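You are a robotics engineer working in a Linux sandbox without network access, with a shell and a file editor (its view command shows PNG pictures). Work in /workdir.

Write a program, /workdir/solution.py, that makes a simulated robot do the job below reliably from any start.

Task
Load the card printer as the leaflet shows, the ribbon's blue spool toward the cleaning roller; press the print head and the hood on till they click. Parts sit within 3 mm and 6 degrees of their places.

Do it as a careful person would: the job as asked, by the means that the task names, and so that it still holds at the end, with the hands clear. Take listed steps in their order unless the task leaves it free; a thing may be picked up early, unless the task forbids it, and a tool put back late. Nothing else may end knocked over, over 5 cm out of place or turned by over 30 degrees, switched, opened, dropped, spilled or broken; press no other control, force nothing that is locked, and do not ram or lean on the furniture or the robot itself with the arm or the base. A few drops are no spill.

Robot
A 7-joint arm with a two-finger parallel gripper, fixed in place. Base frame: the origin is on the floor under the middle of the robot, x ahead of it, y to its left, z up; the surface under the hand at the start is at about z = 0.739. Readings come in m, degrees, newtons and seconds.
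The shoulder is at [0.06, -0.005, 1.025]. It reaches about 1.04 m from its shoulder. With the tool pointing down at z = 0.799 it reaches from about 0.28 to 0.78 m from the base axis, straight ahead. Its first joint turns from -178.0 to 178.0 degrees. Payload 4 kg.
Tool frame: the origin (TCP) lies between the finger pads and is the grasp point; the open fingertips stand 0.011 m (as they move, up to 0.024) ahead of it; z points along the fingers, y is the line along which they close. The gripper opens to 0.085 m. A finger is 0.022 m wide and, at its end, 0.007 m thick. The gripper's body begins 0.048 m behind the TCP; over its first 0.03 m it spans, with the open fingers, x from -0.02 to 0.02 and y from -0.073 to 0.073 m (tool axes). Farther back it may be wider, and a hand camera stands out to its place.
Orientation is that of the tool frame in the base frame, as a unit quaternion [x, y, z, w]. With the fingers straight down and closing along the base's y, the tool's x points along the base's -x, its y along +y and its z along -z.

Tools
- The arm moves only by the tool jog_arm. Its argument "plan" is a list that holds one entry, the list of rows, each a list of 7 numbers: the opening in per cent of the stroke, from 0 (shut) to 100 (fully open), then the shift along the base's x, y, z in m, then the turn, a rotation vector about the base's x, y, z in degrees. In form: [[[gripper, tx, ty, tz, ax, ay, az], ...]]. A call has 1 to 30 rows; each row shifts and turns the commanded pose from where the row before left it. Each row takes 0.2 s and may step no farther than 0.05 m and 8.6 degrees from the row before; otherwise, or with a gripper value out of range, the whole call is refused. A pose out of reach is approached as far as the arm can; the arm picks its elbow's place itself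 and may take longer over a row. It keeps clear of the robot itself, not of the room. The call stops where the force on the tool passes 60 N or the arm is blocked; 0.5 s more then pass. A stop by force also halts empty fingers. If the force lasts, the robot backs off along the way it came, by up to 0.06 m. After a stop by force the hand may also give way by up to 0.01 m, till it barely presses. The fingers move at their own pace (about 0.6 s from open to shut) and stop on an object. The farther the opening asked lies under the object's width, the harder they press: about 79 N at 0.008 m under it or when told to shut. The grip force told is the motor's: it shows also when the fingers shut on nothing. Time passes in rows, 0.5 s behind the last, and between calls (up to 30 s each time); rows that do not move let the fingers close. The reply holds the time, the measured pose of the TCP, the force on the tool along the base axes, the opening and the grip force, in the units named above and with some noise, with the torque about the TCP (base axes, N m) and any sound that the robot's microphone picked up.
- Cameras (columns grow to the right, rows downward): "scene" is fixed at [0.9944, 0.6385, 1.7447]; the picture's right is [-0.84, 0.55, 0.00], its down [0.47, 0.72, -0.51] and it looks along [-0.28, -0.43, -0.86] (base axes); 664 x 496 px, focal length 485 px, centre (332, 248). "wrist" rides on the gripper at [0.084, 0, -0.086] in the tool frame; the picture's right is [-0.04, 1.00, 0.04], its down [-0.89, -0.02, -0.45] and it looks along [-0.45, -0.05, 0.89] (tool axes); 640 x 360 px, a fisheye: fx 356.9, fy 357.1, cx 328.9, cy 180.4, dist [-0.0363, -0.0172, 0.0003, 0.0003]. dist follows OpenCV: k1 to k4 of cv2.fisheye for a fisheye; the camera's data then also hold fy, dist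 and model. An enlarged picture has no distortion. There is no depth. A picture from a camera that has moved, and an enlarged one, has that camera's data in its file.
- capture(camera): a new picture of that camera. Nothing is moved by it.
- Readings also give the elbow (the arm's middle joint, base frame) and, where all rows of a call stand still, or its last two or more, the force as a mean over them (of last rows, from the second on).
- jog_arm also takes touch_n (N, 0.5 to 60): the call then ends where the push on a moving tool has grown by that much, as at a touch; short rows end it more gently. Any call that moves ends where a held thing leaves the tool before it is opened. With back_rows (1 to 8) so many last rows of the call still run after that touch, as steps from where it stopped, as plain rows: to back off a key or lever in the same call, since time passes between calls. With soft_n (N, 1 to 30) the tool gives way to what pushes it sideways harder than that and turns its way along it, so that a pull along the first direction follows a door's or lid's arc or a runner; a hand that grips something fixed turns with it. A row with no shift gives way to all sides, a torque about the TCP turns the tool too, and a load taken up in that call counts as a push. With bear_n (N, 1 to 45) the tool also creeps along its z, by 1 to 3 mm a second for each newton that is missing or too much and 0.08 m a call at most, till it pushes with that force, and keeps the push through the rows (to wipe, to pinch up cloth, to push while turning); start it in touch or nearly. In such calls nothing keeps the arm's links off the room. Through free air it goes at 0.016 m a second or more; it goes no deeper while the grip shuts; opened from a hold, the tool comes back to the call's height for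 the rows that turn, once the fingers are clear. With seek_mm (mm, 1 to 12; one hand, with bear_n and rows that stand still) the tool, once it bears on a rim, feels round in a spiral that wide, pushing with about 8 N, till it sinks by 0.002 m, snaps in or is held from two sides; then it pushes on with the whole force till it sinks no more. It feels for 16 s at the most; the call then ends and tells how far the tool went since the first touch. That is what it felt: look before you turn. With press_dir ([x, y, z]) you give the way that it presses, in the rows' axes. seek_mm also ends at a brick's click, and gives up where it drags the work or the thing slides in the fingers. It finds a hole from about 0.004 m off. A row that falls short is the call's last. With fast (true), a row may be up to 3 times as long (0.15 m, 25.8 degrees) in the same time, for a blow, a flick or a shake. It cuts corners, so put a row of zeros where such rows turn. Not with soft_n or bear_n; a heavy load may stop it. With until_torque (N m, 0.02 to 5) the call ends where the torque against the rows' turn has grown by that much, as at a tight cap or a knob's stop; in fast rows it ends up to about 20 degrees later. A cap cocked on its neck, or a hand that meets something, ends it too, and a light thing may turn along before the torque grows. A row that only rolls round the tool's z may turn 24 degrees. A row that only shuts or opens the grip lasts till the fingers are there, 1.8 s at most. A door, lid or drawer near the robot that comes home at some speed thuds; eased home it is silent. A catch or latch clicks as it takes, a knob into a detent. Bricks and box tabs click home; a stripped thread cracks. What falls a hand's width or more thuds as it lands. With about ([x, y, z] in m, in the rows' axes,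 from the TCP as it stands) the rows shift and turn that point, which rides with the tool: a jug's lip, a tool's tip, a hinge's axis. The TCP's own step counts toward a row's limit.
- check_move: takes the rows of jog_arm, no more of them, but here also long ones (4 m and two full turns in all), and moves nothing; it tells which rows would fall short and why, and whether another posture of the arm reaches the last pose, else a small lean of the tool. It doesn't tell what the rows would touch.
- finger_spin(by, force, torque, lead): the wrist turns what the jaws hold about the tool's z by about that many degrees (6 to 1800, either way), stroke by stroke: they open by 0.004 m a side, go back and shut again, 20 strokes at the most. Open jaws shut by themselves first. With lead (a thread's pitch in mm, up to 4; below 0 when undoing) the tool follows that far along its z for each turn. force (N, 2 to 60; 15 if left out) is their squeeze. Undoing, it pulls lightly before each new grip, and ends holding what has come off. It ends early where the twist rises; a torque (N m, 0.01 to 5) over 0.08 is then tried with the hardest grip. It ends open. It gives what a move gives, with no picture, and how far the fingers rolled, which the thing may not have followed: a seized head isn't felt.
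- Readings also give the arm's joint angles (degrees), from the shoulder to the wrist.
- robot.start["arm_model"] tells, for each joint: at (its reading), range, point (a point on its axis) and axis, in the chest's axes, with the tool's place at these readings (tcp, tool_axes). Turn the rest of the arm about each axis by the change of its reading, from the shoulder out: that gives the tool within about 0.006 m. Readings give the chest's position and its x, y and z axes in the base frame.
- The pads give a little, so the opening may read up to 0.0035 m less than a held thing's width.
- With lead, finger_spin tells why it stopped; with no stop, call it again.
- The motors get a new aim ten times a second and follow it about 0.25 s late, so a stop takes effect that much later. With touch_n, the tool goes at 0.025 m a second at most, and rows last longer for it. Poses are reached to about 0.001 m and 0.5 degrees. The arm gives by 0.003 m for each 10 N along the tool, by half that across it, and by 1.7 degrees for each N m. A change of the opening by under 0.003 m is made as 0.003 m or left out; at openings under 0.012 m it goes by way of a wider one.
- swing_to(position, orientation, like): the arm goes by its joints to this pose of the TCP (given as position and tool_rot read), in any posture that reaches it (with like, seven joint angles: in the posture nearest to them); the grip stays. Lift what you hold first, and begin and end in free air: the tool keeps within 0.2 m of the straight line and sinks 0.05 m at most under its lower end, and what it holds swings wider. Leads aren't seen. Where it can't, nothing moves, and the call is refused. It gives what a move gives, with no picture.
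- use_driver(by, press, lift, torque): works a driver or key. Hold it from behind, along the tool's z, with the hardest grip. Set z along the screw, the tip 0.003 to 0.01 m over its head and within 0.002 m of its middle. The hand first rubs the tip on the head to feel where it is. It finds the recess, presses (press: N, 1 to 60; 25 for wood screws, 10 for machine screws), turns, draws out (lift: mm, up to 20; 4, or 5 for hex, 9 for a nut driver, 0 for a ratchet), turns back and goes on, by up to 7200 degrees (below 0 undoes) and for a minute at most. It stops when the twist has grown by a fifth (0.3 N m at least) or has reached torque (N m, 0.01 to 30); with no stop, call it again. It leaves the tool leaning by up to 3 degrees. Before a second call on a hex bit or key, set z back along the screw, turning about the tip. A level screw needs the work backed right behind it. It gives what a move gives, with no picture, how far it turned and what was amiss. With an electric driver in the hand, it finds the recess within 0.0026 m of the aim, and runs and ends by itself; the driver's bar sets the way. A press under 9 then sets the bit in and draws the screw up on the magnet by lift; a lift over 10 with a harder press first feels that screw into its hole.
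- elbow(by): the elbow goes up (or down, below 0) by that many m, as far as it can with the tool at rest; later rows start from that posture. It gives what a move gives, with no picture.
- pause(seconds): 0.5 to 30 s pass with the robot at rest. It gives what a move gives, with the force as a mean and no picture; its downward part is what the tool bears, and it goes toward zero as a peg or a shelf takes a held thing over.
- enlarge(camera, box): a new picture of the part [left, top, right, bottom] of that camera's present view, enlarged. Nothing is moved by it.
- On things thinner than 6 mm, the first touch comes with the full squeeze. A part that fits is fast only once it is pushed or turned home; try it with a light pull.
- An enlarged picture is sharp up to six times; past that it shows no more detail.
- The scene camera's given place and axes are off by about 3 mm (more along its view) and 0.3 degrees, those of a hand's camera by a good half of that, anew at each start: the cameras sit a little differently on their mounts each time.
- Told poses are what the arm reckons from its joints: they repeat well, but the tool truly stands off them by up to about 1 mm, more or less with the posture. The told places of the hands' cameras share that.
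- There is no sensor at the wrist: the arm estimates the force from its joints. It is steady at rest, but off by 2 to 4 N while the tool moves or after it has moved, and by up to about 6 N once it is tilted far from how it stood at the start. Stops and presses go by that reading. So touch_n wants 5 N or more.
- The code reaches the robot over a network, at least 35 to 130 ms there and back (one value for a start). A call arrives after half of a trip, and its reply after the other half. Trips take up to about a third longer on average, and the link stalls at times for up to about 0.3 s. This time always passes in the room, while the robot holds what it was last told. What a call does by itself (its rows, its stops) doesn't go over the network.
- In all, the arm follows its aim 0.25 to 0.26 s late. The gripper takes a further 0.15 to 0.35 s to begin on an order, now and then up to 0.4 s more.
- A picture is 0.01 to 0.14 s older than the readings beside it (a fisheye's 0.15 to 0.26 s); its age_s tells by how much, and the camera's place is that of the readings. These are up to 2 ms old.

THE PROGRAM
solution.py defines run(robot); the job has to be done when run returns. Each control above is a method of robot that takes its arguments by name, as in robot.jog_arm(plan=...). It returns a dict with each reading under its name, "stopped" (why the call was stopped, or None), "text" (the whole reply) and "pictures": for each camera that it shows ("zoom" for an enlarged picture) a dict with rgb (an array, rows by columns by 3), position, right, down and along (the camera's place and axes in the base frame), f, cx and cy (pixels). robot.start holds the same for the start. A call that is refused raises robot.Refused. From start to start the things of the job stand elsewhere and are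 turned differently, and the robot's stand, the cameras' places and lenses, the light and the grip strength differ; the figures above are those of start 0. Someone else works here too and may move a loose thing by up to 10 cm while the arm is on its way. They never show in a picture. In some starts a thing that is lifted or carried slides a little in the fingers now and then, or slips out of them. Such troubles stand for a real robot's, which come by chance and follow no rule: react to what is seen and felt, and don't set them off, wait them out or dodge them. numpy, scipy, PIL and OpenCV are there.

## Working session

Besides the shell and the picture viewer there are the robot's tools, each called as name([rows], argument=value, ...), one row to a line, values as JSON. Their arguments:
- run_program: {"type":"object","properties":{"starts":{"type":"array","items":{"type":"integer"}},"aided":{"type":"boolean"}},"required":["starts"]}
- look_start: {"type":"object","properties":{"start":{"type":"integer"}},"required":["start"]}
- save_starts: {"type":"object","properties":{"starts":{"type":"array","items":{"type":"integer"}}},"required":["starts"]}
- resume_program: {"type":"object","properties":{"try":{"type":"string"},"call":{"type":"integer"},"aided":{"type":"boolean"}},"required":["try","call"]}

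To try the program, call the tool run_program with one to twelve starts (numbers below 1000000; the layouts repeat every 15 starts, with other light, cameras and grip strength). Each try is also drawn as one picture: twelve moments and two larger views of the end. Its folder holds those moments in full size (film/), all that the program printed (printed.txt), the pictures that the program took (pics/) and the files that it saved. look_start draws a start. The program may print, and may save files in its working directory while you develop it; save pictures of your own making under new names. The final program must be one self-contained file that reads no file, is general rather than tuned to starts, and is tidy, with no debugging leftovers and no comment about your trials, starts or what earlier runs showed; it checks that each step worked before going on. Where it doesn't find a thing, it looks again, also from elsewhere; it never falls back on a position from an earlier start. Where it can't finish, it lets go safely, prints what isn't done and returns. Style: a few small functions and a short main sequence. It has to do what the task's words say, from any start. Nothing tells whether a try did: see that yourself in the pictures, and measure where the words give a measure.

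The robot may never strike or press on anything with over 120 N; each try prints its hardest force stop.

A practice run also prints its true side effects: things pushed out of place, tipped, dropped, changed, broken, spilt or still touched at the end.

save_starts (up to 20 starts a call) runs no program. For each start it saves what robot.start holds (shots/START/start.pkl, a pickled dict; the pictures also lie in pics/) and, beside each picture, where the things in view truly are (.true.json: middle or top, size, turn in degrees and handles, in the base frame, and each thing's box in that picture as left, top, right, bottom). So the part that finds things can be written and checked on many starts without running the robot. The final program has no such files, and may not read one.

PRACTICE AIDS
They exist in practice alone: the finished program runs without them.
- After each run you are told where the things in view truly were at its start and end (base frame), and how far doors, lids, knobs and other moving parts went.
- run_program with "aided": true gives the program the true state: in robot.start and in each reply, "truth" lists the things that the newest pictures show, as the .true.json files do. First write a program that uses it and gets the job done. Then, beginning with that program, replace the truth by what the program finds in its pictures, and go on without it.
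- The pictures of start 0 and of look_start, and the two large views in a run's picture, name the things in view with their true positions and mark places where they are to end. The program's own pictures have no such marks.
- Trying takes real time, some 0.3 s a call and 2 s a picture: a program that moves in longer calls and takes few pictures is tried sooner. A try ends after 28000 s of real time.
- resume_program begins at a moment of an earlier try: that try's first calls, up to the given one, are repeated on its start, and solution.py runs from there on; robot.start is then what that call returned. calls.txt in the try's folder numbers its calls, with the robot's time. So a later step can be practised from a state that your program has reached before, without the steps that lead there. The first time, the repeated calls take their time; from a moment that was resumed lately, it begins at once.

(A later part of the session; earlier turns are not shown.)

```bash
cd /workdir/dev; cat p0_head.py p1_geometry.py p2_things.py
```

```text
"""Load the card printer: roller, ribbon, print head, hood, cards, weight and catcher, in that order.

Each thing is described by a few boxes and drums. These are found in the pictures by colour, fitted
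to the pictures' edges, and used to plan grips and paths that touch nothing else.
"""
from contextlib import suppress
from copy import copy
from dataclasses import dataclass, replace
from functools import cached_property, lru_cache
from itertools import islice, product, takewhile
from operator import itemgetter

import cv2
import numpy as np
from numpy.linalg import inv, norm
from scipy.spatial.transform import Rotation

MM = 0.001
HAIR = 0.2 * MM
UP = np.array([0.0, 0.0, 1.0])


class Setback(Exception):
    """A step did not work out and has to be tried afresh."""


# ---------------------------------------------------------------- geometry

def shift(x=0.0, y=0.0, z=0.0):
    pose = np.eye(4)
    pose[:3, 3] = x, y, z
    return pose


def turn(x=0.0, y=0.0, z=0.0):
    """Pose of a rotation vector in degrees."""
    pose = np.eye(4)
    pose[:3, :3] = cv2.Rodrigues(np.radians([x, y, z], dtype=float))[0]
    return pose


def frame(x, y, z, origin):
    return np.r_[np.c_[x, y, z, origin], [[0, 0, 0, 1.0]]]


def nudge(step):
    return shift(*step[:3]) @ turn(*step[3:6])


def apply(pose, points):
    return points @ pose[:3, :3].T + pose[:3, 3]


def unit(vectors):
    return vectors / np.maximum(norm(vectors, axis=-1, keepdims=True), 1e-12)


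def difference(start, end):
    """Shift (m) and turn (degrees), along the base's axes, from one pose to another."""
    rotation = Rotation.from_matrix(end[:3, :3] @ start[:3, :3].T)
    return end[:3, 3] - start[:3, 3], rotation.as_rotvec(degrees=True)


def spread(low, high, spacing):
    """Points strung evenly between two ends, which are left out."""
    count = max(1, round(norm(high - low) / spacing))
    return low + np.outer((np.arange(count) + 0.5) / count, high - low)


class Solid:
    """A convex outline in mm, drawn out along an axis."""

    def __init__(self, paint, outline, span, axis):
        self.paint = paint
        low, high = (np.roll(np.c_[outline, [end] * len(outline)], axis + 1, 1) * MM for end in sorted(span))
        up = np.eye(3)[axis]
        sides = unit(np.cross(np.roll(low, -1, 0) - low, up))
        self.corners = np.r_[low, high]
        self.normals = np.r_[sides, [up, -up]]
        self.offsets = (self.corners @ self.normals.T).max(0)
        self.edges = [edge for i in range(len(outline)) for edge in (
            (low[i - 1], low[i], sides[i - 1], -up), (high[i - 1], high[i], sides[i - 1], up),
            (low[i], high[i], sides[i - 1], sides[i]))]

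    def distance(self, points):
        """Exact for a box, a lower bound otherwise; negative inside."""
        heights = self.normals @ points.T - self.offsets[:, None]
        if len(self.normals) != 6:
            return heights.max(0)
        return norm(np.maximum(heights, 0), axis=0) + np.minimum(heights.max(0), 0)

    def enter(self, points, rays):
        """Share of each ray's length at which it enters the solid; infinite where it misses."""
        room, rate = self.offsets[:, None] - self.normals @ points.T, self.normals @ rays.T + 1e-12
        first = np.where(rate < 0, room / rate, 0).max(0)
        last = np.where(rate > 0, room / rate, 1).min(0)
        return np.where(first < last, first, np.inf)

    def skin(self, spacing):
        """Points over the surface, with their normals."""
        low, high = self.corners.min(0), self.corners.max(0)
        axes = [spread(low[i:i + 1], high[i:i + 1], spacing)[:, 0] for i in range(3)]
        found = []
        for axis, sign in product(range(3), (-1, 1)):
            starts = np.array(list(product(*[[sign] if i == axis else axes[i] for i in range(3)])))
            ray = -2.0 * sign * np.eye(3)[[axis]]
            share = self.enter(starts, ray)
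            points = starts[share < 1] + share[share < 1, None] * ray
            normals = self.normals[(points @ self.normals.T - self.offsets).argmax(1)]
            found.append(np.c_[points, normals][sign * normals[:, axis] > 0.7])
        return np.concatenate(found)


class Shape:
    """A union of solids, with sample points on its skin and on its edges."""

    def __init__(self, pieces):
        self.solids = [Solid(*piece) for piece in pieces]
        self.corners = np.concatenate([solid.corners for solid in self.solids])
        self.middle = (self.corners.min(0) + self.corners.max(0)) / 2
        self.size = np.ptp(self.corners, axis=0)
        self.radius = norm(self.corners - self.middle, axis=1).max()
        self.spacing = spacing = max(2.5 * MM, self.radius / 32)
        skin = np.concatenate([solid.skin(1.5 * spacing) for solid in self.solids])
        skin = skin[self.paint_at(skin[:, :3] + HAIR * skin[:, 3:]) < 0]
        self.skin, self.normals = np.split(np.random.default_rng(0).permutation(skin), 2, 1)
        self.paints = self.paint_at(self.skin - HAIR * self.normals)
        edges = np.array([(point, unit(b - a), left, right) for solid in self.solids
                          for a, b, left, right in solid.edges for point in spread(a, b, spacing)])
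        self.edges = edges[self.stand_out(edges, HAIR) & self.stand_out(edges, 2 * MM)]

    def stand_out(self, edges, probe):
        """Which edges are neither buried nor mere seams in a face, judged at that distance from them."""
        own, beside, across, opposite = (self.paint_at(edges[:, 0] + probe * (i * edges[:, 2] + j * edges[:, 3]))
                                         for i, j in ((-1, -1), (1, -1), (-1, 1), (1, 1)))
        buried = (beside >= 0) & (across >= 0) & (opposite >= 0)
        seam = (opposite < 0) & (own >= 0) & ((beside == own) != (across == own))
        return ~buried & ~seam

    def paint_at(self, points):
        paints = np.full(len(points), -1)
        for solid in self.solids:
            paints[solid.distance(points) < 0] = solid.paint
        return paints

    def distance(self, points):
        return np.min([solid.distance(points) for solid in self.solids], 0)

    def hides(self, points, eye):
        """What lies right at the eye, as a camera's own housing does, hides nothing."""
        starts = points + MM * unit(eye - points)
        return np.any([solid.enter(starts, eye - starts) < 0.9 for solid in self.solids], 0)


def box(paint, x, y, z):
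    """A span given as one number reaches that far to both sides."""
    (x0, x1), (y0, y1), z = (sorted(span) if np.ndim(span) else (-span, span) for span in (x, y, z))
    return [(paint, [(x0, y0), (x1, y0), (x1, y1), (x0, y1)], z, 2)]


def pair(paint, x, y, z):
    return box(paint, x, y, z) + box(paint, x, (-y[0], -y[1]), z)


def walls(paint, x, y, z, thickness):
    return (pair(paint, x, (y - thickness, y), z)
            + box(paint, (x - thickness, x), y - thickness, z) + box(paint, (-x, thickness - x), y - thickness, z))


def drum(paint, middle, radius, span, axis):
    angles = np.linspace(0, 2 * np.pi, 24, endpoint=False)
    return [(paint, middle + radius * np.c_[np.cos(angles), np.sin(angles)], span, axis)]


@dataclass(frozen=True, eq=False)
class Thing:
    """A shape at its size and place."""

    name: str
    shape: Shape
    pose: np.ndarray
    scale: float = 1.0

    def outward(self, points):
        return apply(self.pose, points * self.scale)

    def inward(self, points):
        return (points - self.pose[:3, 3]) @ self.pose[:3, :3] / self.scale

    @cached_property
    def middle(self):
        return self.outward(self.shape.middle)

    @property
    def radius(self):
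        return self.shape.radius * self.scale

    @property
    def foot(self):
        """The point under its middle at the height of its lowest corner."""
        return np.array([*self.middle[:2], self.outward(self.shape.corners)[:, 2].min()])

    def near(self, pose, distance, angle):
        return norm(self.at(pose).middle - self.middle) < distance and norm(difference(self.pose, pose)[1]) < angle

    def at(self, pose):
        return replace(self, pose=pose)

    def stepped(self, step):
        """Shifted and turned along the base's axes, and grown by the seventh number."""
        origin = self.pose[:3, 3]
        return replace(self, pose=shift(*origin) @ nudge(step) @ shift(*-origin) @ self.pose,
                       scale=self.scale * (1 + step[6]))

    def resting(self, attitude, spot):
        """Turned as given, with its foot on the spot."""
        turned = self.at(frame(*attitude[:3, :3].T, (0, 0, 0)))
        return self.at(shift(*(spot - turned.foot)) @ turned.pose)

    def distance(self, points, within=0.1):
        distances = np.full(len(points), within)
        local = self.inward(points)
        near = (abs(local - self.shape.middle) < self.shape.size / 2 + within).all(1)
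        if near.any():
            distances[near] = np.minimum(self.shape.distance(local[near]) * self.scale, within)
        return distances

    def plainness(self, edges, eye):
        """How plainly edges should show: fully on the contour, faintly at other corners, else not at all."""
        facing = np.einsum("ik,ijk->ij", self.inward(eye) - edges[:, 0], edges[:, 2:])
        return np.where(facing.prod(1) < 0, 1, 0.35 * ((edges[:, 2] * edges[:, 3]).sum(1) < 0.8))

    def hides(self, points, eye):
        hidden = norm(np.cross(self.middle - eye, unit(points - eye)), axis=1) < self.radius
        if hidden.any():
            hidden[hidden] = self.shape.hides(self.inward(points[hidden]), self.inward(eye))
        return hidden


def room(points, things, within=0.1):
    """How far points are from the nearest of the things, up to a limit."""
    return np.min([np.full(len(points), within), *(thing.distance(points, within) for thing in things)], 0)


# ---------------------------------------------------------------- the things, in mm at nominal size

TABLE, WHITE, DARK, GREEN, BLUE, PINK, CYAN, ORANGE, METAL, SLATE, BROWN, PALE = range(12)


def printer_pieces():
    """The printer, with x from the card hopper to the output tray."""
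    stations = (-196.5, -192.8, -167.5, -131.5, -106.2, -86, -61, -48, 25, 44, 77, 90.5)
    openings = (0, 27.5, 56, 27.5, 0, 40.5, 0, 44.5, 55.5, 44.5, 0)
    deck = sum((pair(WHITE, x, (half, 65), (24, 86.5)) for *x, half in zip(stations, stations[1:], openings)), [])
    shell = (pair(WHITE, (-196.5, 90.5), (65, 75), (24, 88))
             + box(WHITE, (-206.5, -196.5), 65, (24, 88)) + box(WHITE, (90.5, 100.5), 65, (24, 88))
             + sum((drum(WHITE, corner, 10, (24, 88), 2) for corner in product((-196.5, 90.5), (-65, 65))), []))
    floors = (box(DARK, (-192.8, -106.2), 27.5, (24, 46)) + pair(WHITE, (-167.5, -131.5), (27.5, 56), (24, 50))
              + box(DARK, (-86, -61), 40.5, (24, 60))
              + box(DARK, (-48, 77), 44.5, (24, 46)) + pair(WHITE, (25, 44), (44.5, 55.5), (24, 79)))
    pins = pair(DARK, (-89, -85.3), (47, 61.7), (86.5, 93.5)) + pair(DARK, (81.3, 85), (47, 61.7), (86.5, 93.5))
    tray = (pair(DARK, (97, 206.5), (30.5, 40), (0, 23)) + box(DARK, (97, 106), 30.5, (0, 23))
            + box(DARK, (199, 206.5), 30.5, (0, 23)) + box(DARK, (106, 199), 30.5, (0, 15.7)))
    return deck + shell + floors + pins + tray


def spool(ribbon, hub, x, radius):
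    return (drum(ribbon, (21, x), radius - 1.4, (-30, 30), 1)
            + drum(hub, (21, x), radius, (30, 40.6), 1) + drum(hub, (21, x), radius, (-40.6, -30), 1))


PIECES = {
    "printer": printer_pieces(),
    "leaflet": [(WHITE, [(-89, 1.5), (-86.4, 0), (55.9, 246.5), (53.3, 248)], (-196, 196), 0),
                (WHITE, [(-86.4, 0), (90, 0), (-16, 122)], (-196, 196), 0)],
    "head rest": box(BROWN, 24.7, 44.7, (0, 18)),
    "cleaning roller": (box(GREEN, 11.7, 39.7, (25, 28)) + pair(GREEN, 11.7, (36.1, 39.7), (0, 25))
                        + box(GREEN, 6, 15.7, (28, 49.6)) + drum(PALE, (12, 0), 9.8, (-36.1, 36.1), 1)),
    "ribbon cassette": (pair(DARK, 61.7, (40.6, 43.6), (0, 31.4)) + box(DARK, (-15.4, -2.6), 40.6, (30, 42))
                        + box(DARK, (-15.4, -2.6), 16.6, (42, 65.4))
                        + spool(PINK, BLUE, -40, 20) + spool(DARK, WHITE, 45, 12)
                        + box(PINK, (-19, 2), 30, (3.2, 3.7)) + box(CYAN, (2, 23), 30, (3.2, 3.7))),
    "print head": box(METAL, 7.7, 31.7, (0, 24)) + box(METAL, 8.7, 54.8, (24, 32.8)) + box(ORANGE, 5.7, 14.8, (32.8, 54.6)),
    "hood": walls(SLATE, 90.4, 65.5, (0, 28.7), 3) + box(SLATE, 90.4, 65.5, (28.7, 31.7)) + box(SLATE, 29.5, 7.8, (31.7, 57.3)),
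    "card stack": box(WHITE, 42.6, 26.8, (0, 37.8)),
    "card weight": box(METAL, 42.2, 26.5, (0, 3.9)) + drum(DARK, (0, 0), 11, (3.9, 26), 2),
    "card catcher": walls(BLUE, 45.7, 29.7, (0, 35.8), 2.2) + box(BLUE, 43.5, 27.5, (0, 3)),
}


@dataclass(frozen=True)
class Handle:
    middle: tuple           # x and y of an upright piece that the jaws can close on
    halves: tuple           # its half sizes along x and y
    floors: tuple           # heights that the fingertips may reach down to
    closings: range         # directions (degrees from x) along which the jaws may close
    squeeze: float = 12     # how far under its width the jaws are sent
    cost: float = 0


@dataclass(frozen=True)
class Part:
    seat: tuple             # x and z of its foot in the printer
    depth: float            # how far it sinks from the first contact to its seat
    handles: list
    turns: tuple = (0, 180)  # ways round in which it may be seated
    leans: tuple = (0,)     # angles about its x from which it settles into its seat by itself
    latch: float = 0        # how far above its seat a latch holds it, till it is pressed and clicks


ANY_WAY, ALONG_X, ALONG_Y = range(0, 180, 15), [0], [90]
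PARTS = {
    "cleaning roller": Part((-73.5, 60), 28, [Handle((0, 0), (6, 15.7), (31,), ANY_WAY)]),
    "ribbon cassette": Part((14.5, 46), 42, [Handle((-9, 0), (6.4, 16.6), (45,), ANY_WAY)], turns=(0,)),
    "print head": Part((34.5, 55), 33, [Handle((0, 0), (5.7, 14.8), (35,), ALONG_X + ALONG_Y)], latch=8),
    "hood": Part((-2, 88), 7, [Handle((0, 0), (29.5, 7.8), (35,), ALONG_X + ALONG_Y)], latch=2),
    "card stack": Part((-149.5, 46), 42, [Handle((0, 0), (42.6, 26.8), (16, 22), ALONG_Y, squeeze=5)]),
    "card weight": Part((-149.5, 84), 4, [Handle((0, 0), (11, 11), (8,), ANY_WAY)]),
    "card catcher": Part((152.5, 15.7), 8.5, [Handle((0, 0), (45.7, 29.7), (14, 22), ALONG_Y, squeeze=4),
                                           *(Handle((x, 0), (1.1, 20), (16,), ALONG_X, cost=60) for x in (-44.6, 44.6))],
                         leans=(0, -9, 9)),
}

# The ways in which the loose things may lie about.
UPRIGHT, ON_SIDE, ON_END = np.eye(4), turn(y=-90), turn(x=90)
ATTITUDES = {name: [UPRIGHT] for name in PARTS} | {
    "cleaning roller": [UPRIGHT, ON_SIDE], "print head": [turn(y=-88), UPRIGHT], "head rest": [UPRIGHT, ON_SIDE, ON_END]}
TUMBLED = [UPRIGHT] + [turn(x=tilt) @ turn(z=side) for tilt in (20, 42, 66, 90, 135, 158, 180)
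                       for side in range(0, 360, 45 if tilt < 60 else 90)]

# Points over a finger's pad, from the middle of its tip.
PAD = MM * np.array(list(product(range(-10, 11, 2), [0], range(-35, 0, 2))))


def fingertip(gap):
    """How far the fingertips stand ahead of the tool's origin (mm) at an opening (mm)."""
    return np.sqrt(57 ** 2 - (gap / 2 - 6) ** 2) - 32.7


@lru_cache(maxsize=None)
def hand_shape(gap):
    """Gripper and cameras in the tool frame, at an opening in whole mm."""
    tip, pad = fingertip(gap), gap / 2
    fingers = (pair(DARK, 11, (pad, pad + 7), (tip - 38, tip)) + pair(DARK, 8, (pad + 7, pad + 13.5), (tip - 38, tip - 5))
               + pair(DARK, 15, (pad, pad + 33), (tip - 56, tip - 38))
               + pair(DARK, 20, (0, 63 + gap / 8), (-98, tip - 56)))
    body = drum(DARK, (0, 0), 38, (-200, -98), 2) + box(DARK, (-56, -30), 18, (-123, -83))
    cameras = box(DARK, (38, 112), 25, (-128, -88)) + box(DARK, (35, 80), 47, (-169, -138))
    return Shape(fingers + body + cameras)


@lru_cache(maxsize=None)
def link_shape(length):
    return Shape(drum(WHITE, (0, 0), 50, (-45, length), 2))


def link(start, end):
    """One of the arm's links."""
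    z = unit(end - start)
    x = unit(np.cross(z, (0.1, 1, 0.1)))
    return Thing("arm", link_shape(round(norm(end - start) / MM, -1)), frame(x, np.cross(z, x), z, start))
```

```bash
cd /workdir/dev; cat p4_arm.py p6_plan.py
```

```text
# ---------------------------------------------------------------- the arm

STROKE = 85
LINK_RADIUS = 0.052
GIVE = 0.3 * MM         # for each newton along the tool


class Arm:
    """The robot's kinematics and its plain moves."""

    def __init__(self, robot):
        self.robot, self.reading, self.opening, self.clicked = robot, robot.start, STROKE, False
        self.aim, model = self.tool[:3, 3], robot.start["arm_model"]
        self.chest = frame(*robot.start["chest axes"], robot.start["chest position"])
        self.zero, self.pivots, self.axes, self.limits = (np.array(model[key]) for key in ("at", "point", "axis", "range"))
        self.home = frame(*model["tool_axes"], model["tcp"])
        (self.shoulder, elbow, wrist), tool = self.skeleton(np.zeros(7))
        self.shoulder[:2] = apply(self.chest, self.pivots[0])[:2]
        self.upper, self.fore, self.hand = np.diff([self.shoulder[2], elbow[2], wrist[2], tool[2, 3]])

    @property
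    def tool(self):
        return frame(*Rotation.from_quat(self.reading["tool_rot"]).as_matrix().T, self.reading["position"])

    @property
    def joints(self):
        return np.array(self.reading["joint angles"])

    @property
    def force(self):
        return np.array(self.reading.get("mean force", self.reading["wrist_force"]))

    @property
    def holding(self):
        return self.gap > self.opening + 0.8 and self.reading["gripper_force"] > 5

    @property
    def gap(self):
        return float(np.clip(self.reading["finger_gap"] / MM, 0, STROKE))

    def skeleton(self, joints):
        """Shoulder, elbow and wrist, and the tool's pose."""
        chain, pivots = self.chest, []
        for pivot, axis, angle in zip(self.pivots, self.axes, joints - self.zero):
            pivots.append(apply(chain, pivot))
            chain = chain @ shift(*pivot) @ turn(*unit(axis) * angle) @ shift(*-pivot)
        return np.array(pivots[1::2]), chain @ self.home

    def limbs(self):
        """The hand and the links, as they stand in the cameras' way."""
        shoulder, elbow, wrist = self.skeleton(self.joints)[0]
        return [Thing("hand", hand_shape(round(self.gap)), self.tool),
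                link(shoulder, elbow), link(elbow, wrist), link(wrist, wrist + 0.11 * self.tool[:3, 2])]

    def postures(self, tools):
        """Joint angles with the elbow straight up for a stack of tool poses; NaN where out of reach."""
        x, y, z = (tools[:, :3, 3] - self.hand * tools[:, :3, 2] - self.shoulder).T
        heading, out = np.arctan2(y, x), np.hypot(x, y)
        with np.errstate(invalid="ignore"):
            bend = np.arccos((out ** 2 + z ** 2 - self.upper ** 2 - self.fore ** 2) / (2 * self.upper * self.fore))
        lean = np.arctan2(out, z) - np.arctan2(self.fore * np.sin(bend), self.upper + self.fore * np.cos(bend))
        forearm = Rotation.from_euler("ZY", np.nan_to_num(np.c_[heading, lean + bend])).as_matrix()
        wrist = forearm.transpose(0, 2, 1) @ tools[:, :3, :3] * (-1, -1, 1)
        sign = np.where(wrist[:, 0, 2] < 0, -1, 1)
        twist = -np.arctan2(sign * wrist[:, 1, 2], sign * wrist[:, 0, 2])
        roll = -np.arctan2(sign * wrist[:, 2, 1], -sign * wrist[:, 2, 0])
        return np.degrees(np.c_[heading, lean, 0 * bend, bend, twist, sign * np.arccos(wrist[:, 2, 2].clip(-1, 1)), roll])

    def play(self, joints):
        return np.minimum(joints - self.limits[:, 0], self.limits[:, 1] - joints)

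    def strain(self, tools):
        """A cost for nearing the joints' ends or a straight wrist; infinite where a pose can't be taken."""
        joints = self.postures(tools)
        cost = (np.maximum(np.array([20, 20, 20, 38, 20, 15, 25]) - self.play(joints), 0) ** 2).sum(1) / 8
        cost += np.maximum(18 - abs(joints[:, 5]), 0) ** 2 / 8
        return np.where((self.play(joints) > [5, 5, 5, 10, 5, 4, 8]).all(1), cost, np.inf)

    def nearest_posture(self, tool, joints=None):
        """The posture for a pose, with the wrist flipped over if that is how it already stands."""
        posture = self.postures(tool[None])[0]
        if not (self.play(posture) > 0).all():
            raise Setback("the arm does not reach there")
        flipped = posture * (1, 1, 1, 1, 1, -1, 1) - 180 * np.sign(posture) * (0, 0, 0, 0, 1, 0, 1)
        return flipped if norm(flipped - (self.joints if joints is None else joints)) < 60 else posture

    def ways_up(self, joints):
        """Chains of postures that lift the tool in a line and then by the shoulder, at the cost of their heights.

        An outstretched arm hardly rises, so it is drawn in as well.
        """
        tool, stretch = self.skeleton(joints)[1], np.clip((48 - joints[3]) / 15, 0, 1)
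        way = UP - stretch * unit((tool[:3, 3] - self.shoulder) * (1, 1, 0))
        tools = np.array([shift(*height * way) for height in (0.05, 0.1)]) @ tool
        lifts = [self.nearest_posture(lifted, joints) for lifted in tools[np.isfinite(self.strain(tools))]]
        for lift, angle in product([joints, *lifts], (0, 2, 4, 7, 10, 14, 20, 30, 42)):
            if norm(lift - joints) < 60 and angle <= max(lift[1], 0):
                raised = lift - angle * np.eye(7)[1]
                yield self.skeleton(raised)[1][2, 3] + 0.2 * stretch * (lift is joints), [joints, lift, raised]

    def swing(self, joints, halvings=4):
        """Goes to a posture by the joints, in smaller steps if that is refused; False if the move was stopped."""
        tool = self.skeleton(joints)[1]
        try:
            self.reading = self.robot.swing_to(position=tool[:3, 3].tolist(), like=joints.tolist(),
                                               orientation=Rotation.from_matrix(tool[:3, :3]).as_quat().tolist())
        except self.robot.Refused:
            if norm(joints - self.joints) < 25 or not halvings:
                return self.glide(tool)
            return all(self.swing(posture, halvings - 1) for posture in np.linspace(self.joints, joints, 3)[1:])
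        self.aim = (self.tool if self.reading["stopped"] else tool)[:3, 3]
        return not self.reading["stopped"]

    def jog(self, steps, **options):
        rows = [[100 * self.opening / STROKE, *map(float, step)] for step in steps]
        self.reading = self.robot.jog_arm(plan=[rows], **options)
        self.clicked |= any(sound in self.reading.get("heard", "") for sound in ("snap", "click"))
        self.aim = self.tool[:3, 3] if self.reading["stopped"] else self.aim + np.sum(steps, 0)[:3]
        return not self.reading["stopped"]

    def glide(self, goal, speed=0.06, **options):
        """Goes straight to a pose at about that speed (m/s); False if the move was stopped."""
        way, rotation = difference(self.tool, goal)
        count = int(np.clip(np.ceil(max(norm(way) / (0.2 * speed), norm(rotation) / 4)), 1, 28))
        return self.jog([np.r_[way, rotation] / count] * count + [np.zeros(6)] * 2, **options)

    def line_up(self, goal):
        """Goes to a pose and makes up for what the arm falls short."""
        for _ in range(4):
            self.glide(goal, speed=0.02)
            if norm(difference(self.tool, goal)[0][:2]) < 0.5 * MM:
                break

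    def rise(self, height, **options):
        return self.glide(shift(z=height) @ self.tool, **options)

    def feel_round(self):
        """Bears down lightly and circles, so that a load that rests on a rim drops into its pocket."""
        self.jog([np.zeros(6)] * 3, bear_n=8, seek_mm=4, press_dir=[0, 0, -1])
        self.aim = self.tool[:3, 3] - GIVE * max(self.reading["wrist_force"][2], 0) * UP

    def ease(self):
        """Takes back the part of the last push by which the arm has only given way."""
        self.jog([np.r_[self.tool[:3, 3] - self.aim, 0, 0, 0] / 3] * 3)

    def set_jaws(self, opening):
        self.opening = float(np.clip(opening, 0, STROKE))
        self.settle()

    def settle(self):
        self.jog([np.zeros(6)] * 3)


# ---------------------------------------------------------------- choosing grips

STAND_OFF = shift(z=-0.06)
HOVER = 0.035
EASY, DETOUR = 130, 70  # the cost of a plan that needs no second thought, and that of setting a part down on the way
MAKESHIFT = 150         # the cost of not using a handle
REPEAT = 8              # the cost of a pose of the hand that has been tried for this part before
WIDE, NARROW = 22, 8    # how much wider than a handle the jaws open to take it and to leave it, in mm


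@dataclass(frozen=True, eq=False)
class Grip:
    tool: np.ndarray    # the tool's pose in the part's frame
    width: float
    squeeze: float
    skew: float         # by how much the closing jaws may turn the part
    cost: float


def handle_grips(handle, closing, shape, scale):
    """Grips cost less the more of the pads bears on the handle, and the nearer to its middle."""
    middle = shift(*np.multiply(handle.middle, scale * MM))
    rim = shape.corners[shape.corners[:, 2] > shape.size[2] - MM, :2] / MM - handle.middle
    rim = np.clip(rim, np.negative(handle.halves), handle.halves) * scale
    half, along = abs(rim @ turn(z=closing)[:2, :2]).max(0)
    skew = (closing + 45) % 90 - 45 if np.ptp(handle.halves) else 0
    for floor, tilt, share in product(handle.floors, range(-115, 116, 5), np.linspace(-1, 1, 11)):
        height = floor * scale + 11 * abs(np.sin(np.radians(tilt)))
        tip = middle @ turn(z=closing - 90) @ shift(share * along * MM, 0, height * MM) @ turn(y=tilt) @ turn(x=180)
        bearing = [shape.distance(apply(tip, PAD + (0, side * (half - 1) * MM, 0)) / scale) < 0 for side in (-1, 1)]
        bite = np.sum(bearing, 1).min()
        if bite >= 8:
            lever = norm(apply(inv(middle) @ tip, PAD[np.any(bearing, 0)].mean(0))[:2]) / MM
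            cost = handle.cost + 1000 / bite + lever + abs(skew)
            for flip in (0, 180):
                yield Grip(tip @ turn(z=flip) @ shift(z=-fingertip(2 * half) * MM), 2 * half, handle.squeeze, skew, cost)


def body_grips(shape, scale):
    """Makeshift grips across any two opposite faces, for a part that lies so that its handle is of no use."""
    sturdy, patch = ~np.isin(shape.paints, (PINK, CYAN, PALE)), (1.5 * shape.spacing / MM) ** 2
    for closing, tilt, share in product((UPRIGHT, turn(z=90), turn(x=90)), range(0, 360, 10), np.linspace(-0.9, 0.9, 13)):
        line = shift(*shape.middle * scale) @ closing @ turn(y=tilt) @ shift(x=share * shape.radius * scale)
        x, y, z = apply(inv(line), shape.skin * scale).T / MM
        between, facing = abs(x) < 12, shape.normals @ line[:3, 1]
        for depth in z[between].min() + np.array([14, 22, 30]) if between.any() else ():
            held = between & (z < depth)
            low, high = y[held].min(), y[held].max()
            bearing = held & sturdy & [(facing < -0.99) & (y < low + 1.2), (facing > 0.99) & (y > high - 1.2)]
            area = bearing.sum(1).min() * patch
            if area > 50 and high - low < STROKE - NARROW:
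                tip = line @ shift(0, (low + high) / 2 * MM, (depth - fingertip(high - low)) * MM)
                for flip in (0, 180):
                    yield Grip(tip @ turn(z=flip), high - low, 4, 0, MAKESHIFT + 4000 / area + abs(share) * shape.radius / MM)


@lru_cache(maxsize=None)
def grips(name, shape, scale):
    """All grips in which nothing but the pads touches the part."""
    part = Thing(name, shape, UPRIGHT, scale)
    found = [grip for handle in PARTS[name].handles for closing in handle.closings
             for grip in handle_grips(handle, closing, shape, scale)] + list(body_grips(shape, scale))
    return [grip for grip in found if part.distance(apply(grip.tool, hand_points(round(grip.width + 4))[0]), 2 * MM).min() > MM]


class Place:
    """A part in one pose, with the cost of going on from there and of using each grip there."""

    def __init__(self, bench, part, gape, onward=0.0, exact=False):
        self.bench, self.part, self.gape, self.onward, self.checked = bench, part, gape, onward, {}
        self.grips = grips(part.name, part.shape, part.scale)
        tools = part.pose @ np.array([grip.tool for grip in self.grips])
        self.lift, self.joints = shift(z=bench.sunk(part) + HOVER), np.nan_to_num(bench.arm.postures(tools))
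        tilts = np.degrees(np.arccos(-tools[:, 2, 2].clip(-1, 1)))
        lowest = np.array([(hand_shape(round(grip.width)).corners @ tool[2, :3]).min() for grip, tool in zip(self.grips, tools)])
        usable = (tilts < 82) & (tools[:, 2, 3] + lowest > bench.table) & [not (exact and grip.skew) for grip in self.grips]
        strains = np.mean([bench.arm.strain(station) for station in (tools, tools @ STAND_OFF, self.lift @ tools)], 0)
        repeats = sum(norm((tools - tried) * (1, 1, 1, 10), axis=(1, 2)) < 0.7 for tried in bench.tried)
        self.efforts = np.where(usable, strains + (tilts / 8) ** 2 + REPEAT * repeats ** 2, np.inf)
        if exact:
            self.efforts[usable] += self.sight_costs((tools[usable] @ bench.camera)[:, :3, 3])

    def sight_costs(self, eyes):
        """For a part that hangs just over its pocket, an eye should see all of it, and from another side than the scene camera."""
        lift = (self.bench.sunk(self.part) + 4 * MM) * UP
        points = self.part.outward(self.part.shape.skin[:12]) + lift
        hidden = np.any([[other.hides(eyes + lift, point) for point in points] for other in self.bench.besides(self.part.name)], 0)
        scene_eye = self.bench.robot.start["pictures"]["scene"]["position"]
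        alike = unit(eyes - self.part.middle) @ unit(scene_eye - self.part.middle)
        return 100 * hidden.mean(0) + 25 * np.maximum(alike, 0) ** 4

    def allows(self, i):
        """Whether the hand has room for that grip: at the part, drawn back from it, and with the part lifted."""
        if i not in self.checked:
            grip, others = self.grips[i], self.bench.besides(self.part.name)
            at = self.part.pose @ grip.tool
            self.checked[i] = all(self.bench.slack_at(tool, grip.width + gape, obstacles) > 0 for tool, gape, obstacles in (
                (at, self.gape, [*others, self.part]), (at, 4, others), (at @ STAND_OFF, self.gape, others), (self.lift @ at, 0, others)))
        return self.checked[i]


def best_move(start, ends):
    """The cheapest way to take a part from one place to one of the others: its cost, grip and end."""
    costs = np.array([end.onward + end.efforts + norm(end.joints - start.joints, axis=1) / 20 for end in ends])
    costs += start.efforts + [grip.cost for grip in start.grips]
    for end, i in np.c_[np.unravel_index(costs.argsort(None)[:np.isfinite(costs).sum()], costs.shape)]:
        if start.checked.get(i, True) and ends[end].allows(i) and start.allows(i):
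            return costs[end, i], start.grips[i], ends[end].part.pose
    return np.inf, None, None


def free_spots(bench, part):
    """Spots on the bare table where a part could be set down, the handiest first."""
    spots = bench.spots(0.02)
    disc = (part.radius + 0.015) * np.array([turn(z=angle)[:3, 0] * share for angle in range(0, 360, 20) for share in (0.5, 1)])
    space = np.minimum(bench.inside(spots).min(1), room(spots + 0.02 * UP, bench.besides(part.name), 0.2))
    vacant = (bare(spots[:, None] + disc, bench.overview) > 0.3) | (norm(spots[:, None] + disc - part.middle, axis=-1) < part.radius)
    costs = abs(norm((spots - bench.arm.shoulder)[:, :2], axis=1) - 0.55) + norm(spots - part.middle, axis=1) / 4 - space
    costs[(space < part.radius + 0.015) | (vacant.mean(1) < 0.9)] = np.inf
    while np.isfinite(costs.min()):
        spot = spots[costs.argmin()]
        costs[norm(spots - spot, axis=1) < 0.08] = np.inf
        yield spot


def leaning_in(part, seat, lean):
    """The part in its seat, leaning about the middle of the pocket with its low edge on the floor."""
    middle = shift(z=PARTS[part.name].depth / 2 * MM)
    part = part.at(seat @ middle @ turn(x=lean) @ inv(middle))
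    return part.at(shift(z=seat[2, 3] - part.foot[2]) @ part.pose)


def way_stations(part):
    """The attitudes by which a part may be brought upright, the last one first."""
    if part.pose[2, 2] > 0.7:
        return [UPRIGHT]
    if abs(part.pose[2, 0]) > 0.7:
        return [UPRIGHT, turn(y=-90 * np.sign(part.pose[2, 0]))]
    leaning = turn(*35 * unit(np.cross(part.pose[2, :3], UP)))
    return [UPRIGHT, leaning, ON_SIDE, inv(ON_SIDE), part.pose]


def plan(bench, part):
    """A grip and a goal for a part: its seat or, where no good grip gets it there, a place to take it up anew."""
    start = Place(bench, part, WIDE)
    seats = [Place(bench, leaning_in(part, seat, lean), NARROW, 20 * abs(lean), exact=True)
             for seat in bench.seats(part.name) for lean in PARTS[part.name].leans]
    cost, grip, goal = best_move(start, seats)
    for count, spot in enumerate(islice(free_spots(bench, part), 8)):
        if cost < EASY + count * DETOUR or not any(map(start.allows, np.flatnonzero(np.isfinite(start.efforts)))):
            break
        ends = seats
        for attitude in way_stations(part):
            stops = [Place(bench, part.resting(turn(z=yaw) @ attitude, spot), WIDE) for yaw in range(0, 360, 30)]
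            for stop in stops:
                stop.onward = DETOUR + best_move(stop, ends)[0]
            ends = ends + stops
        cost, grip, goal = min((cost, grip, goal), best_move(start, ends), key=itemgetter(0))
    if not grip:
        raise Setback("it can't be reached")
    return grip, goal
```

```bash
cd /workdir/dev; cat p5_bench.py p8_run.py p9_debug.py build.sh
```

```text
# ---------------------------------------------------------------- the bench: what stands where, and ways round it

@lru_cache(maxsize=None)
def hand_points(gap):
    """Points over the hand, and the clearance that each of them needs."""
    shape = hand_shape(gap)
    sharp = shape.edges[(shape.edges[:, 2] * shape.edges[:, 3]).sum(1) < 0.8, 0]
    points = np.r_[shape.corners, sharp[::2], shape.skin[:250]]
    return points, np.clip((fingertip(gap) * MM - points[:, 2] - 0.03) / 8, 1.2 * MM, 8 * MM)


class Bench:
    def __init__(self, robot):
        self.robot, self.arm = robot, Arm(robot)
        self.shapes = {name: Shape(pieces) for name, pieces in PIECES.items()}
        self.mounts = {"wrist": np.eye(4), "scene": np.eye(4)}
        self.table_colours, self.things, self.overview, self.done, self.tried = {}, {}, [], [], []
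        self.load = self.refuge = None
        self.table, self.scale = 0.739, 0.98
        self.table_axes, self.table_spans = np.eye(3)[:2], np.array([(0.1, 1.2), (-1.1, 1.1)])
        self.camera = inv(self.arm.tool) @ camera_pose(robot.start["pictures"]["wrist"])

    def besides(self, *names):
        return [thing for name, thing in self.things.items() if name not in names]

    def inside(self, points):
        """How far points lie within the table's sides, and within its ends."""
        along = points @ self.table_axes.T
        return np.minimum(along - self.table_spans[:, 0], self.table_spans[:, 1] - along)

    def spots(self, spacing):
        spots = grid(np.array([0.65, 0, self.table]), 0.55, 1.1, spacing)
        return spots[self.inside(spots).min(1) > 0]

    def seats(self, name):
        x, z = np.multiply(PARTS[name].seat, MM * self.scale)
        return [self.things["printer"].pose @ shift(x, 0, z) @ turn(z=way_round) for way_round in PARTS[name].turns]

    def seated(self, part):
        return any(part.near(seat, 3 * MM, 6) for seat in self.seats(part.name))

    def sunk(self, part):
        """How deep a part is in its pocket."""
        above_seat = part.foot - self.seats(part.name)[0][:3, 3]
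        return max(0, PARTS[part.name].depth * MM - above_seat[2]) * (norm(above_seat[:2]) < 0.02)

    def on_table(self, thing):
        return thing.foot[2] < self.table + 8 * MM

    def note(self, thing):
        """Notes a thing's place; what is in the printer goes along with it."""
        if thing.name == "printer":
            move = thing.pose @ inv(self.things["printer"].pose)
            self.things.update({name: self.things[name].at(move @ self.things[name].pose) for name in self.done})
        self.things[thing.name] = thing

    def look(self, camera="wrist", whole=False, at=None, radius=0.25):
        """Takes a picture: the camera's whole view, its middle, or what lies round a point."""
        start = self.robot.start["pictures"][camera]
        size = np.array(start["rgb"].shape[1::-1])
        if whole:
            middle, half = size / 2, size / 2
        elif at is None:
            middle, half = np.array([start["cx"], start["cy"]]), start["f"] * np.array([0.72, 0.4])
        else:
            middle = View(camera, start, self.mounts[camera], None, None).project(at)
            half = radius * start["f"] / norm(at - start["position"]) * size / size[1]
        half = np.minimum(half, size / 2)
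        middle = np.clip(middle, half, size - half)
        reply = self.robot.enlarge(camera=camera, box=[int(edge) for edge in (*(middle - half), *(middle + half))])
        view = View(camera, reply["pictures"]["zoom"], self.mounts[camera], self.arm.limbs(), self.table_colours.get(camera))
        if view.table_colour is None:
            pixels = view.project(grid(np.array([0.65, 0.05, self.table]), 0.25, 0.45, 0.01))
            colours = view.image[view.cells(pixels[view.frames(pixels)])]
            greenness = colours[:, 1] / (colours.sum(1) + 30)
            view.table_colour = self.table_colours[camera] = np.median(colours[greenness > np.percentile(greenness, 40)], 0)
        return view

    def slack(self, joints, tool, opening, obstacles, load=None):
        """The least room to spare round the arm, the hand and a load, whose pose is in the tool frame."""
        shoulder, elbow, wrist = self.arm.skeleton(joints)[0]
        points, needs = hand_points(round(min(opening, STROKE)))
        links = np.r_[spread(shoulder, elbow, 0.015), spread(elbow, wrist, 0.015), spread(wrist, wrist + 0.11 * tool[:3, 2], 0.015)]
        points, needs = np.r_[apply(tool, points), links], np.r_[needs, np.full(len(links), LINK_RADIUS)]
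        if load:
            carried = apply(tool, load.outward(np.r_[load.shape.skin[:150], load.shape.edges[::8, 0]]))
            points, needs = np.r_[points, carried], np.r_[needs, np.zeros(len(carried))]
        distances = np.min([points[:, 2] - self.table, self.inside(points)[:, 1] - 0.03, room(points, obstacles)], 0)
        return (distances - needs).min()

    def slack_at(self, tool, opening, obstacles):
        return self.slack(self.arm.postures(tool[None])[0], tool, opening, obstacles)

    def route(self, start, end):
        """Postures from start to end that go no higher than it takes to clear everything, above all with a load.

        Where the hand has no room to turn, as by a wall, the arm swings toward the table's middle for that.
        """
        @lru_cache(maxsize=None)
        def slack(*joints):
            tool = self.arm.skeleton(np.array(joints))[1]
            return self.slack(np.array(joints), tool, max(self.arm.gap, self.arm.opening), self.besides(), self.load)

        def clear(path, margin):
            return all(slack(*joints) > margin for a, b in zip(path, path[1:]) for joints in spread(a, b, 3))

        def cost(option):
            margin, inward, (first, _), (last, _) = option
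            return max(first, last) + (first + last) / 4 + 0.25 * inward - margin * (6 if self.load else 30)

        options = product((0.025, 0.012, 0), (0, 0.4, 1), self.arm.ways_up(start), self.arm.ways_up(end))
        for margin, inward, (_, up), (_, down) in sorted(options, key=cost):
            across = [up[2], *(joints * (1 - inward * np.eye(7)[0]) for joints in (up[2], down[2])), down[2]]
            if all(clear(way, min(margin, slack(*way[0]) - 2 * MM)) for way in (up, down)) and clear(across, margin):
                path = [*up, *across, *down[::-1]]
                return [joints for a, b in zip(path, path[1:]) if norm(b - a) > 0.01
                        for joints in np.linspace(a, b, int(abs(b[0] - a[0]) // 50) + 2)[1:]]
        raise Setback("there is no clear way for the arm")

    def travel(self, tool):
        if not all(map(self.arm.swing, self.route(self.arm.joints, self.arm.nearest_posture(tool)))):
            raise Setback(f"the arm was stopped on its way: {self.arm.reading['stopped']}")
        self.arm.settle()

    def withdraw(self):
        """Takes the hand high above the table."""
        self.travel(shift(0.6, self.arm.tool[1, 3] / 2, 1.17) @ turn(y=-17) @ turn(x=180))

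    def look_down_on(self, point, distance, heading=0, slant=(0, 0), lowest=0.0):
        """Looks at a point with the hand's camera, as nearly as possible with that heading and slant (degrees)."""
        outward = np.degrees(np.arctan2(point[1], point[0]))
        options = np.array(list(product(range(-180, 180, 15), range(-45, 46, 15), range(-45, 46, 15), (0, 0.06, 0.12))))
        tools = np.array([shift(*point) @ turn(z=outward) @ turn(x + slant[0], y + slant[1]) @ shift(z=distance + extra)
                          @ turn(z=heading + yaw - 90) @ turn(x=180) @ inv(self.camera) for yaw, x, y, extra in options])
        costs = self.arm.strain(tools) + norm(options * (0.3, 1, 1, 150), axis=1)
        for i in np.argsort(costs)[:np.isfinite(costs).sum()]:
            if tools[i, 2, 3] > lowest and self.slack_at(tools[i], STROKE, self.besides()) > 0.02:
                self.travel(tools[i])
                return self.look()
        raise Setback("there is no place to look from")

    def find_table(self):
        """Finds the table's edges from high above it; a wall may stand at either of its ends."""
        self.arm.rise(max(0.0, 1.13 - self.arm.tool[2, 3]), speed=0.15)
        self.withdraw()
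        views = [self.look(whole=True), self.look("scene", whole=True)]
        self.table_axes, self.table_spans = table_edges(np.array([*self.arm.tool[:2, 3], self.table]), views)

    def scan(self, heading):
        """Pictures of the whole table from high above it."""
        ys = np.linspace(*np.clip(self.table_spans[1] + (0.3, -0.3), -0.55, 0.55), 3)
        self.overview = [self.look_down_on(np.array([0.58, y, self.table]), 0.52, heading, lowest=1.1)
                         for y in sorted(ys, reverse=bool(self.arm.tool[1, 3] > ys.mean()))]
        self.overview.append(self.look("scene", whole=True))
        return self.overview

    def accept(self, finds, needed=FOUND, enough=SURE):
        """Goes through pairs of likeness and thing till one is good enough, and notes the best; False if it won't do."""
        best = (0, None)
        for find in finds:
            best = max(best, find, key=itemgetter(0))
            if best[0] > enough:
                break
        if best[0] > needed:
            self.note(best[1])
        return best[0] > needed

    def refine(self, thing, views):
        return track(thing, SLIDING if self.on_table(thing) else FREE, views, self.besides(thing.name))

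    def confirm(self, thing, views):
        """Looks for a thing close to where it is expected, and notes its place; False if it isn't seen."""
        return self.accept([self.refine(thing, views)], CONFIRMED)

    def search(self, thing, views, spots):
        """The best find for a thing that rests on one of the spots."""
        others = self.besides(thing.name)
        candidates = [guess for attitude in ATTITUDES.get(thing.name, [UPRIGHT])
                      for guess in guesses(thing, attitude, spots, views, others, 6)]
        return self.refine(best_fit(candidates, SLIDING, views, others)[1], views) if candidates else (0, None)

    def search_table(self, name):
        return self.search(Thing(name, self.shapes[name], UPRIGHT, self.scale), self.overview, self.spots(0.006))

    def search_nearby(self, thing, views):
        """Finds for a thing where it was, and then on the table round about."""
        yield self.refine(thing, views)
        yield self.search(thing, views, grid(np.array([*thing.middle[:2], self.table]), 0.2, 0.2, max(0.005, thing.radius / 20)))

    def search_fallen(self, thing, views):
        """The best find for a thing round about in any attitude, also on top of others."""
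        others = self.besides(thing.name)
        novel = [view.discounting(others) for view in views]
        spots = grid(np.array([*thing.middle[:2], self.table]), 0.18, 0.18, 0.008)
        raised = np.concatenate([spots + height * UP for height in np.arange(0.011, 0.125, 0.011)])
        spots = np.r_[spots, raised[room(raised, self.besides(thing.name, "leaflet")) < thing.radius / 3]]
        spots = spots[(room(spots + 0.03 * UP, others) > 0) & (self.inside(spots).min(1) > 0)]
        candidates = [guess for attitude in TUMBLED
                      for guess in guesses(thing, attitude, spots, novel, [], 20 if attitude is UPRIGHT else 5, apart=0)
                      if (room(guess.outward(guess.shape.skin[:100]), others) < -5 * MM).mean() < 0.15]
        score, found = close_in(candidates, novel, others) if candidates else (0, None)
        return track(found, FREE, views, others) if score > FOUND else (0, None)

    def check_on(self, things, views):
        """Follows up those of the things that the first picture should show, but doesn't."""
        for thing in things:
            shown = views[0].shows(thing.outward(thing.shape.skin[:100]), self.besides(thing.name))
            if shown.mean() > 0.5 and likeness(thing, views[:1], self.besides(thing.name)) < SURE:
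                self.accept(self.search_nearby(thing, views), SURE)

    def search_unsized(self, name, views, scales):
        others = self.besides(name)
        candidates = [guess for scale in scales for guess in
                      guesses(Thing(name, self.shapes[name], np.eye(4), scale), np.eye(4), self.spots(0.012), views, others, 3)]
        score, found = best_fit(candidates, UNSIZED, views, others, (20, 15, 12, 9, 7, 5, 3, 2, 1))
        if score < FOUND:
            raise Setback(f"the {name} is not to be seen")
        self.things[name] = found
        return found

    def calibrate(self, views, leeway, cameras):
        """Measures the printer, and with it the parts' size, the table's height and the cameras' true places."""
        printer, others = self.things["printer"], self.besides("printer")
        for reaches in ((12, 10, 8, 6, 5, 4), (3, 2, 1.5, 1, 1, 1)):
            printer, = fit({printer: leeway}, views, others, reaches, {camera: MOUNT_ERROR[camera] for camera in cameras})
        if sum(likeness(printer, [view], others) < SURE for view in views) > 1:
            raise Setback("the pictures do not agree on the printer's place")
        self.things["printer"], self.scale, self.table = printer, printer.scale, printer.pose[2, 3]
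        self.mounts.update({view.camera: view.mount for view in views})
        for view in self.overview:
            view.mount = self.mounts[view.camera]

    def survey(self, heading):
        """Finds the table and everything on it."""
        self.find_table()
        printer = self.search_unsized("printer", self.scan(heading), [0.98])
        from_afar = self.look("scene", at=printer.middle, radius=0.22)
        spots = grid(printer.pose[:3, 3], 0.04, 0.04, 0.004)
        seen = best_fit([printer, *guesses(printer, printer.pose, spots, [from_afar], [], 3)], SLIDING, [from_afar], [])[1]
        from_afar.mount = inv(from_afar.told) @ printer.pose @ inv(seen.pose) @ from_afar.pose
        self.calibrate([from_afar], FIXED, ["scene"])
        leaflet = self.search_unsized("leaflet", self.overview, [1.03, 1.12])
        deck = printer.outward(np.array([-0.03, 0, 0.088]))
        views = [self.look_down_on(deck, 0.27, side, slant) for side, slant in
                 ((-140, (0, 0)), (-70, (20, -15)), (0, (0, 15)), (0, (0, -25)), (70, (-20, -15)), (140, (0, 0)))]
        self.calibrate([*self.overview[:3], *views, from_afar], UNSIZED, ["wrist", "scene"])
        self.note(*fit({leaflet: UNSIZED}, self.overview, self.besides("leaflet")))
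        for name in sorted(ATTITUDES, key=lambda name: -self.shapes[name].size.prod()):
            self.accept([self.search_table(name)])


def survey(bench):
    for heading in (0, 60, -60):
        try:
            bench.survey(heading)
            return True
        except (Setback, bench.robot.Refused) as setback:
            print(f"survey: {setback}")
    return False


def run(robot):
    bench = Bench(robot)
    if survey(bench):
        load_printer(bench)
    with suppress(Setback, robot.Refused):
        bench.withdraw()
    missing = [name for name in PARTS if name not in bench.done]
    print("Not done: " + ", ".join(missing) if missing else "The printer is loaded.")
import time, pickle, json, traceback
np.set_printoptions(precision=2, suppress=True, linewidth=170)
class Spy:
    def __init__(s, robot): s._r, s.start, s.Refused, s.calls = robot, robot.start, robot.Refused, []
    def __getattr__(s, name):
        def call(**k):
            import sys
            f, st = sys._getframe(1), []
            while f and len(st) < 5: st.append(f.f_code.co_name); f = f.f_back
            try: r = getattr(s._r, name)(**k)
            except s.Refused as e: s.calls.append((name, k, dict(text='REFUSED ' + str(e)), st)); raise
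            s.calls.append((name, k, {a: b for a, b in r.items() if a != 'pictures'}, st)); return r
        return call
_D = dict(views=[], fits=[], notes=[])
_look, _track, _init, _plan, _sight = Bench.look, track, Bench.__init__, plan, sight_load
def _i(b, robot): _D['b'] = b; _init(b, robot)
def _l(b, *a, **k):
    v = _look(b, *a, **k); v.index = len(_D['views']); _D['views'].append((v.camera, v.limbs[0].pose, b.arm.gap, len(b.robot.calls), b.arm.skeleton(b.arm.joints)[0])); return v
def track(thing, leeway, views, others):
    r = _track(thing, leeway, views, others)
    _D['fits'].append((len(_D['b'].robot.calls), thing.name, thing.pose, r[1].pose, r[0], [v.index for v in views], {t.name: (t.pose, t.scale) for t in others})); return r
def plan(b, part):
    g, goal = _plan(b, part); tl = lambda T: np.degrees(np.arccos(min(1, -(T @ g.tool)[2, 2])))
    _D['notes'].append((len(b.robot.calls), f"PLAN {part.name} w{g.width:.0f} c{g.cost:.0f} tilt {tl(part.pose):.0f}>{tl(goal):.0f} goal {goal[:3, 3].round(3)}")); return g, goal
def sight_load(b):
    old, P = b.load.pose, b.things['printer'].pose; r = _sight(b); d = difference(old, b.load.pose); e = difference(P, b.things['printer'].pose)
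    _D['notes'].append((len(b.robot.calls), f"SIGHT in hand {d[0] * 1e3} {d[1]} printer {e[0][:2] * 1e3} {e[1][2]:.2f}")); return r
Bench.look, Bench.__init__ = _l, _i
_run = run
HEADINGS = HEADINGS[:8]
def run(robot):
    spy = Spy(robot)
    try: _run(spy)
    except Exception: traceback.print_exc()
    b = _D.pop('b')
    last, o = {}, {}
    for c in spy.calls:
        T = c[2].get('truth') or []
        for t in (T['things'] if isinstance(T, dict) else T): last[t['name']] = t
        for t in (T['things'] if isinstance(T, dict) else T):
            n = {'blank card stack': 'card stack', 'printer hood': 'hood'}.get(t['name'], t['name']); P = last.get('card printer')
            if n in PARTS and P:
                e = apply(inv(turn(z=P['yaw'])), np.array(t['centre']) - P['centre']) + (0, 0, (P['size'][2] - t['size'][2]) / 2) - np.array([PARTS[n].seat[0], 0, PARTS[n].seat[1]]) * MM * b.scale
                o[n] = f"{n[-6:]} {e[0] * 1e3:.0f},{e[1] * 1e3:.0f},{e[2] * 1e3:.0f}/{(t['yaw'] - P['yaw'] + 90) % (360 if 'ribbon' in n else 180) - 90:.0f},{t['tilt']}".replace('-0', '0')
    print('AUDIT', *o.values(), 'seeks', [i for i, c in enumerate(spy.calls, 1) if 'seek_mm' in c[1]], 'maxF', max(round(norm(c[2].get('wrist_force', 0))) for c in spy.calls))
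    pickle.dump(dict(_D, calls=spy.calls, things={n: (t.pose, t.scale) for n, t in b.things.items()}, mounts=b.mounts, spans=b.table_spans, axes=b.table_axes), open('log.pkl', 'wb'))
#!/bin/sh
cd /workdir/dev; cat p[0-8]_*.py > lib.py
if [ "$1" = final ]; then cp lib.py ../solution.py; else cat lib.py ${1:-p9_debug.py} > ../solution.py; fi
python3 -c "import ast;ast.parse(open('../solution.py').read())"; wc -l ../solution.py
```

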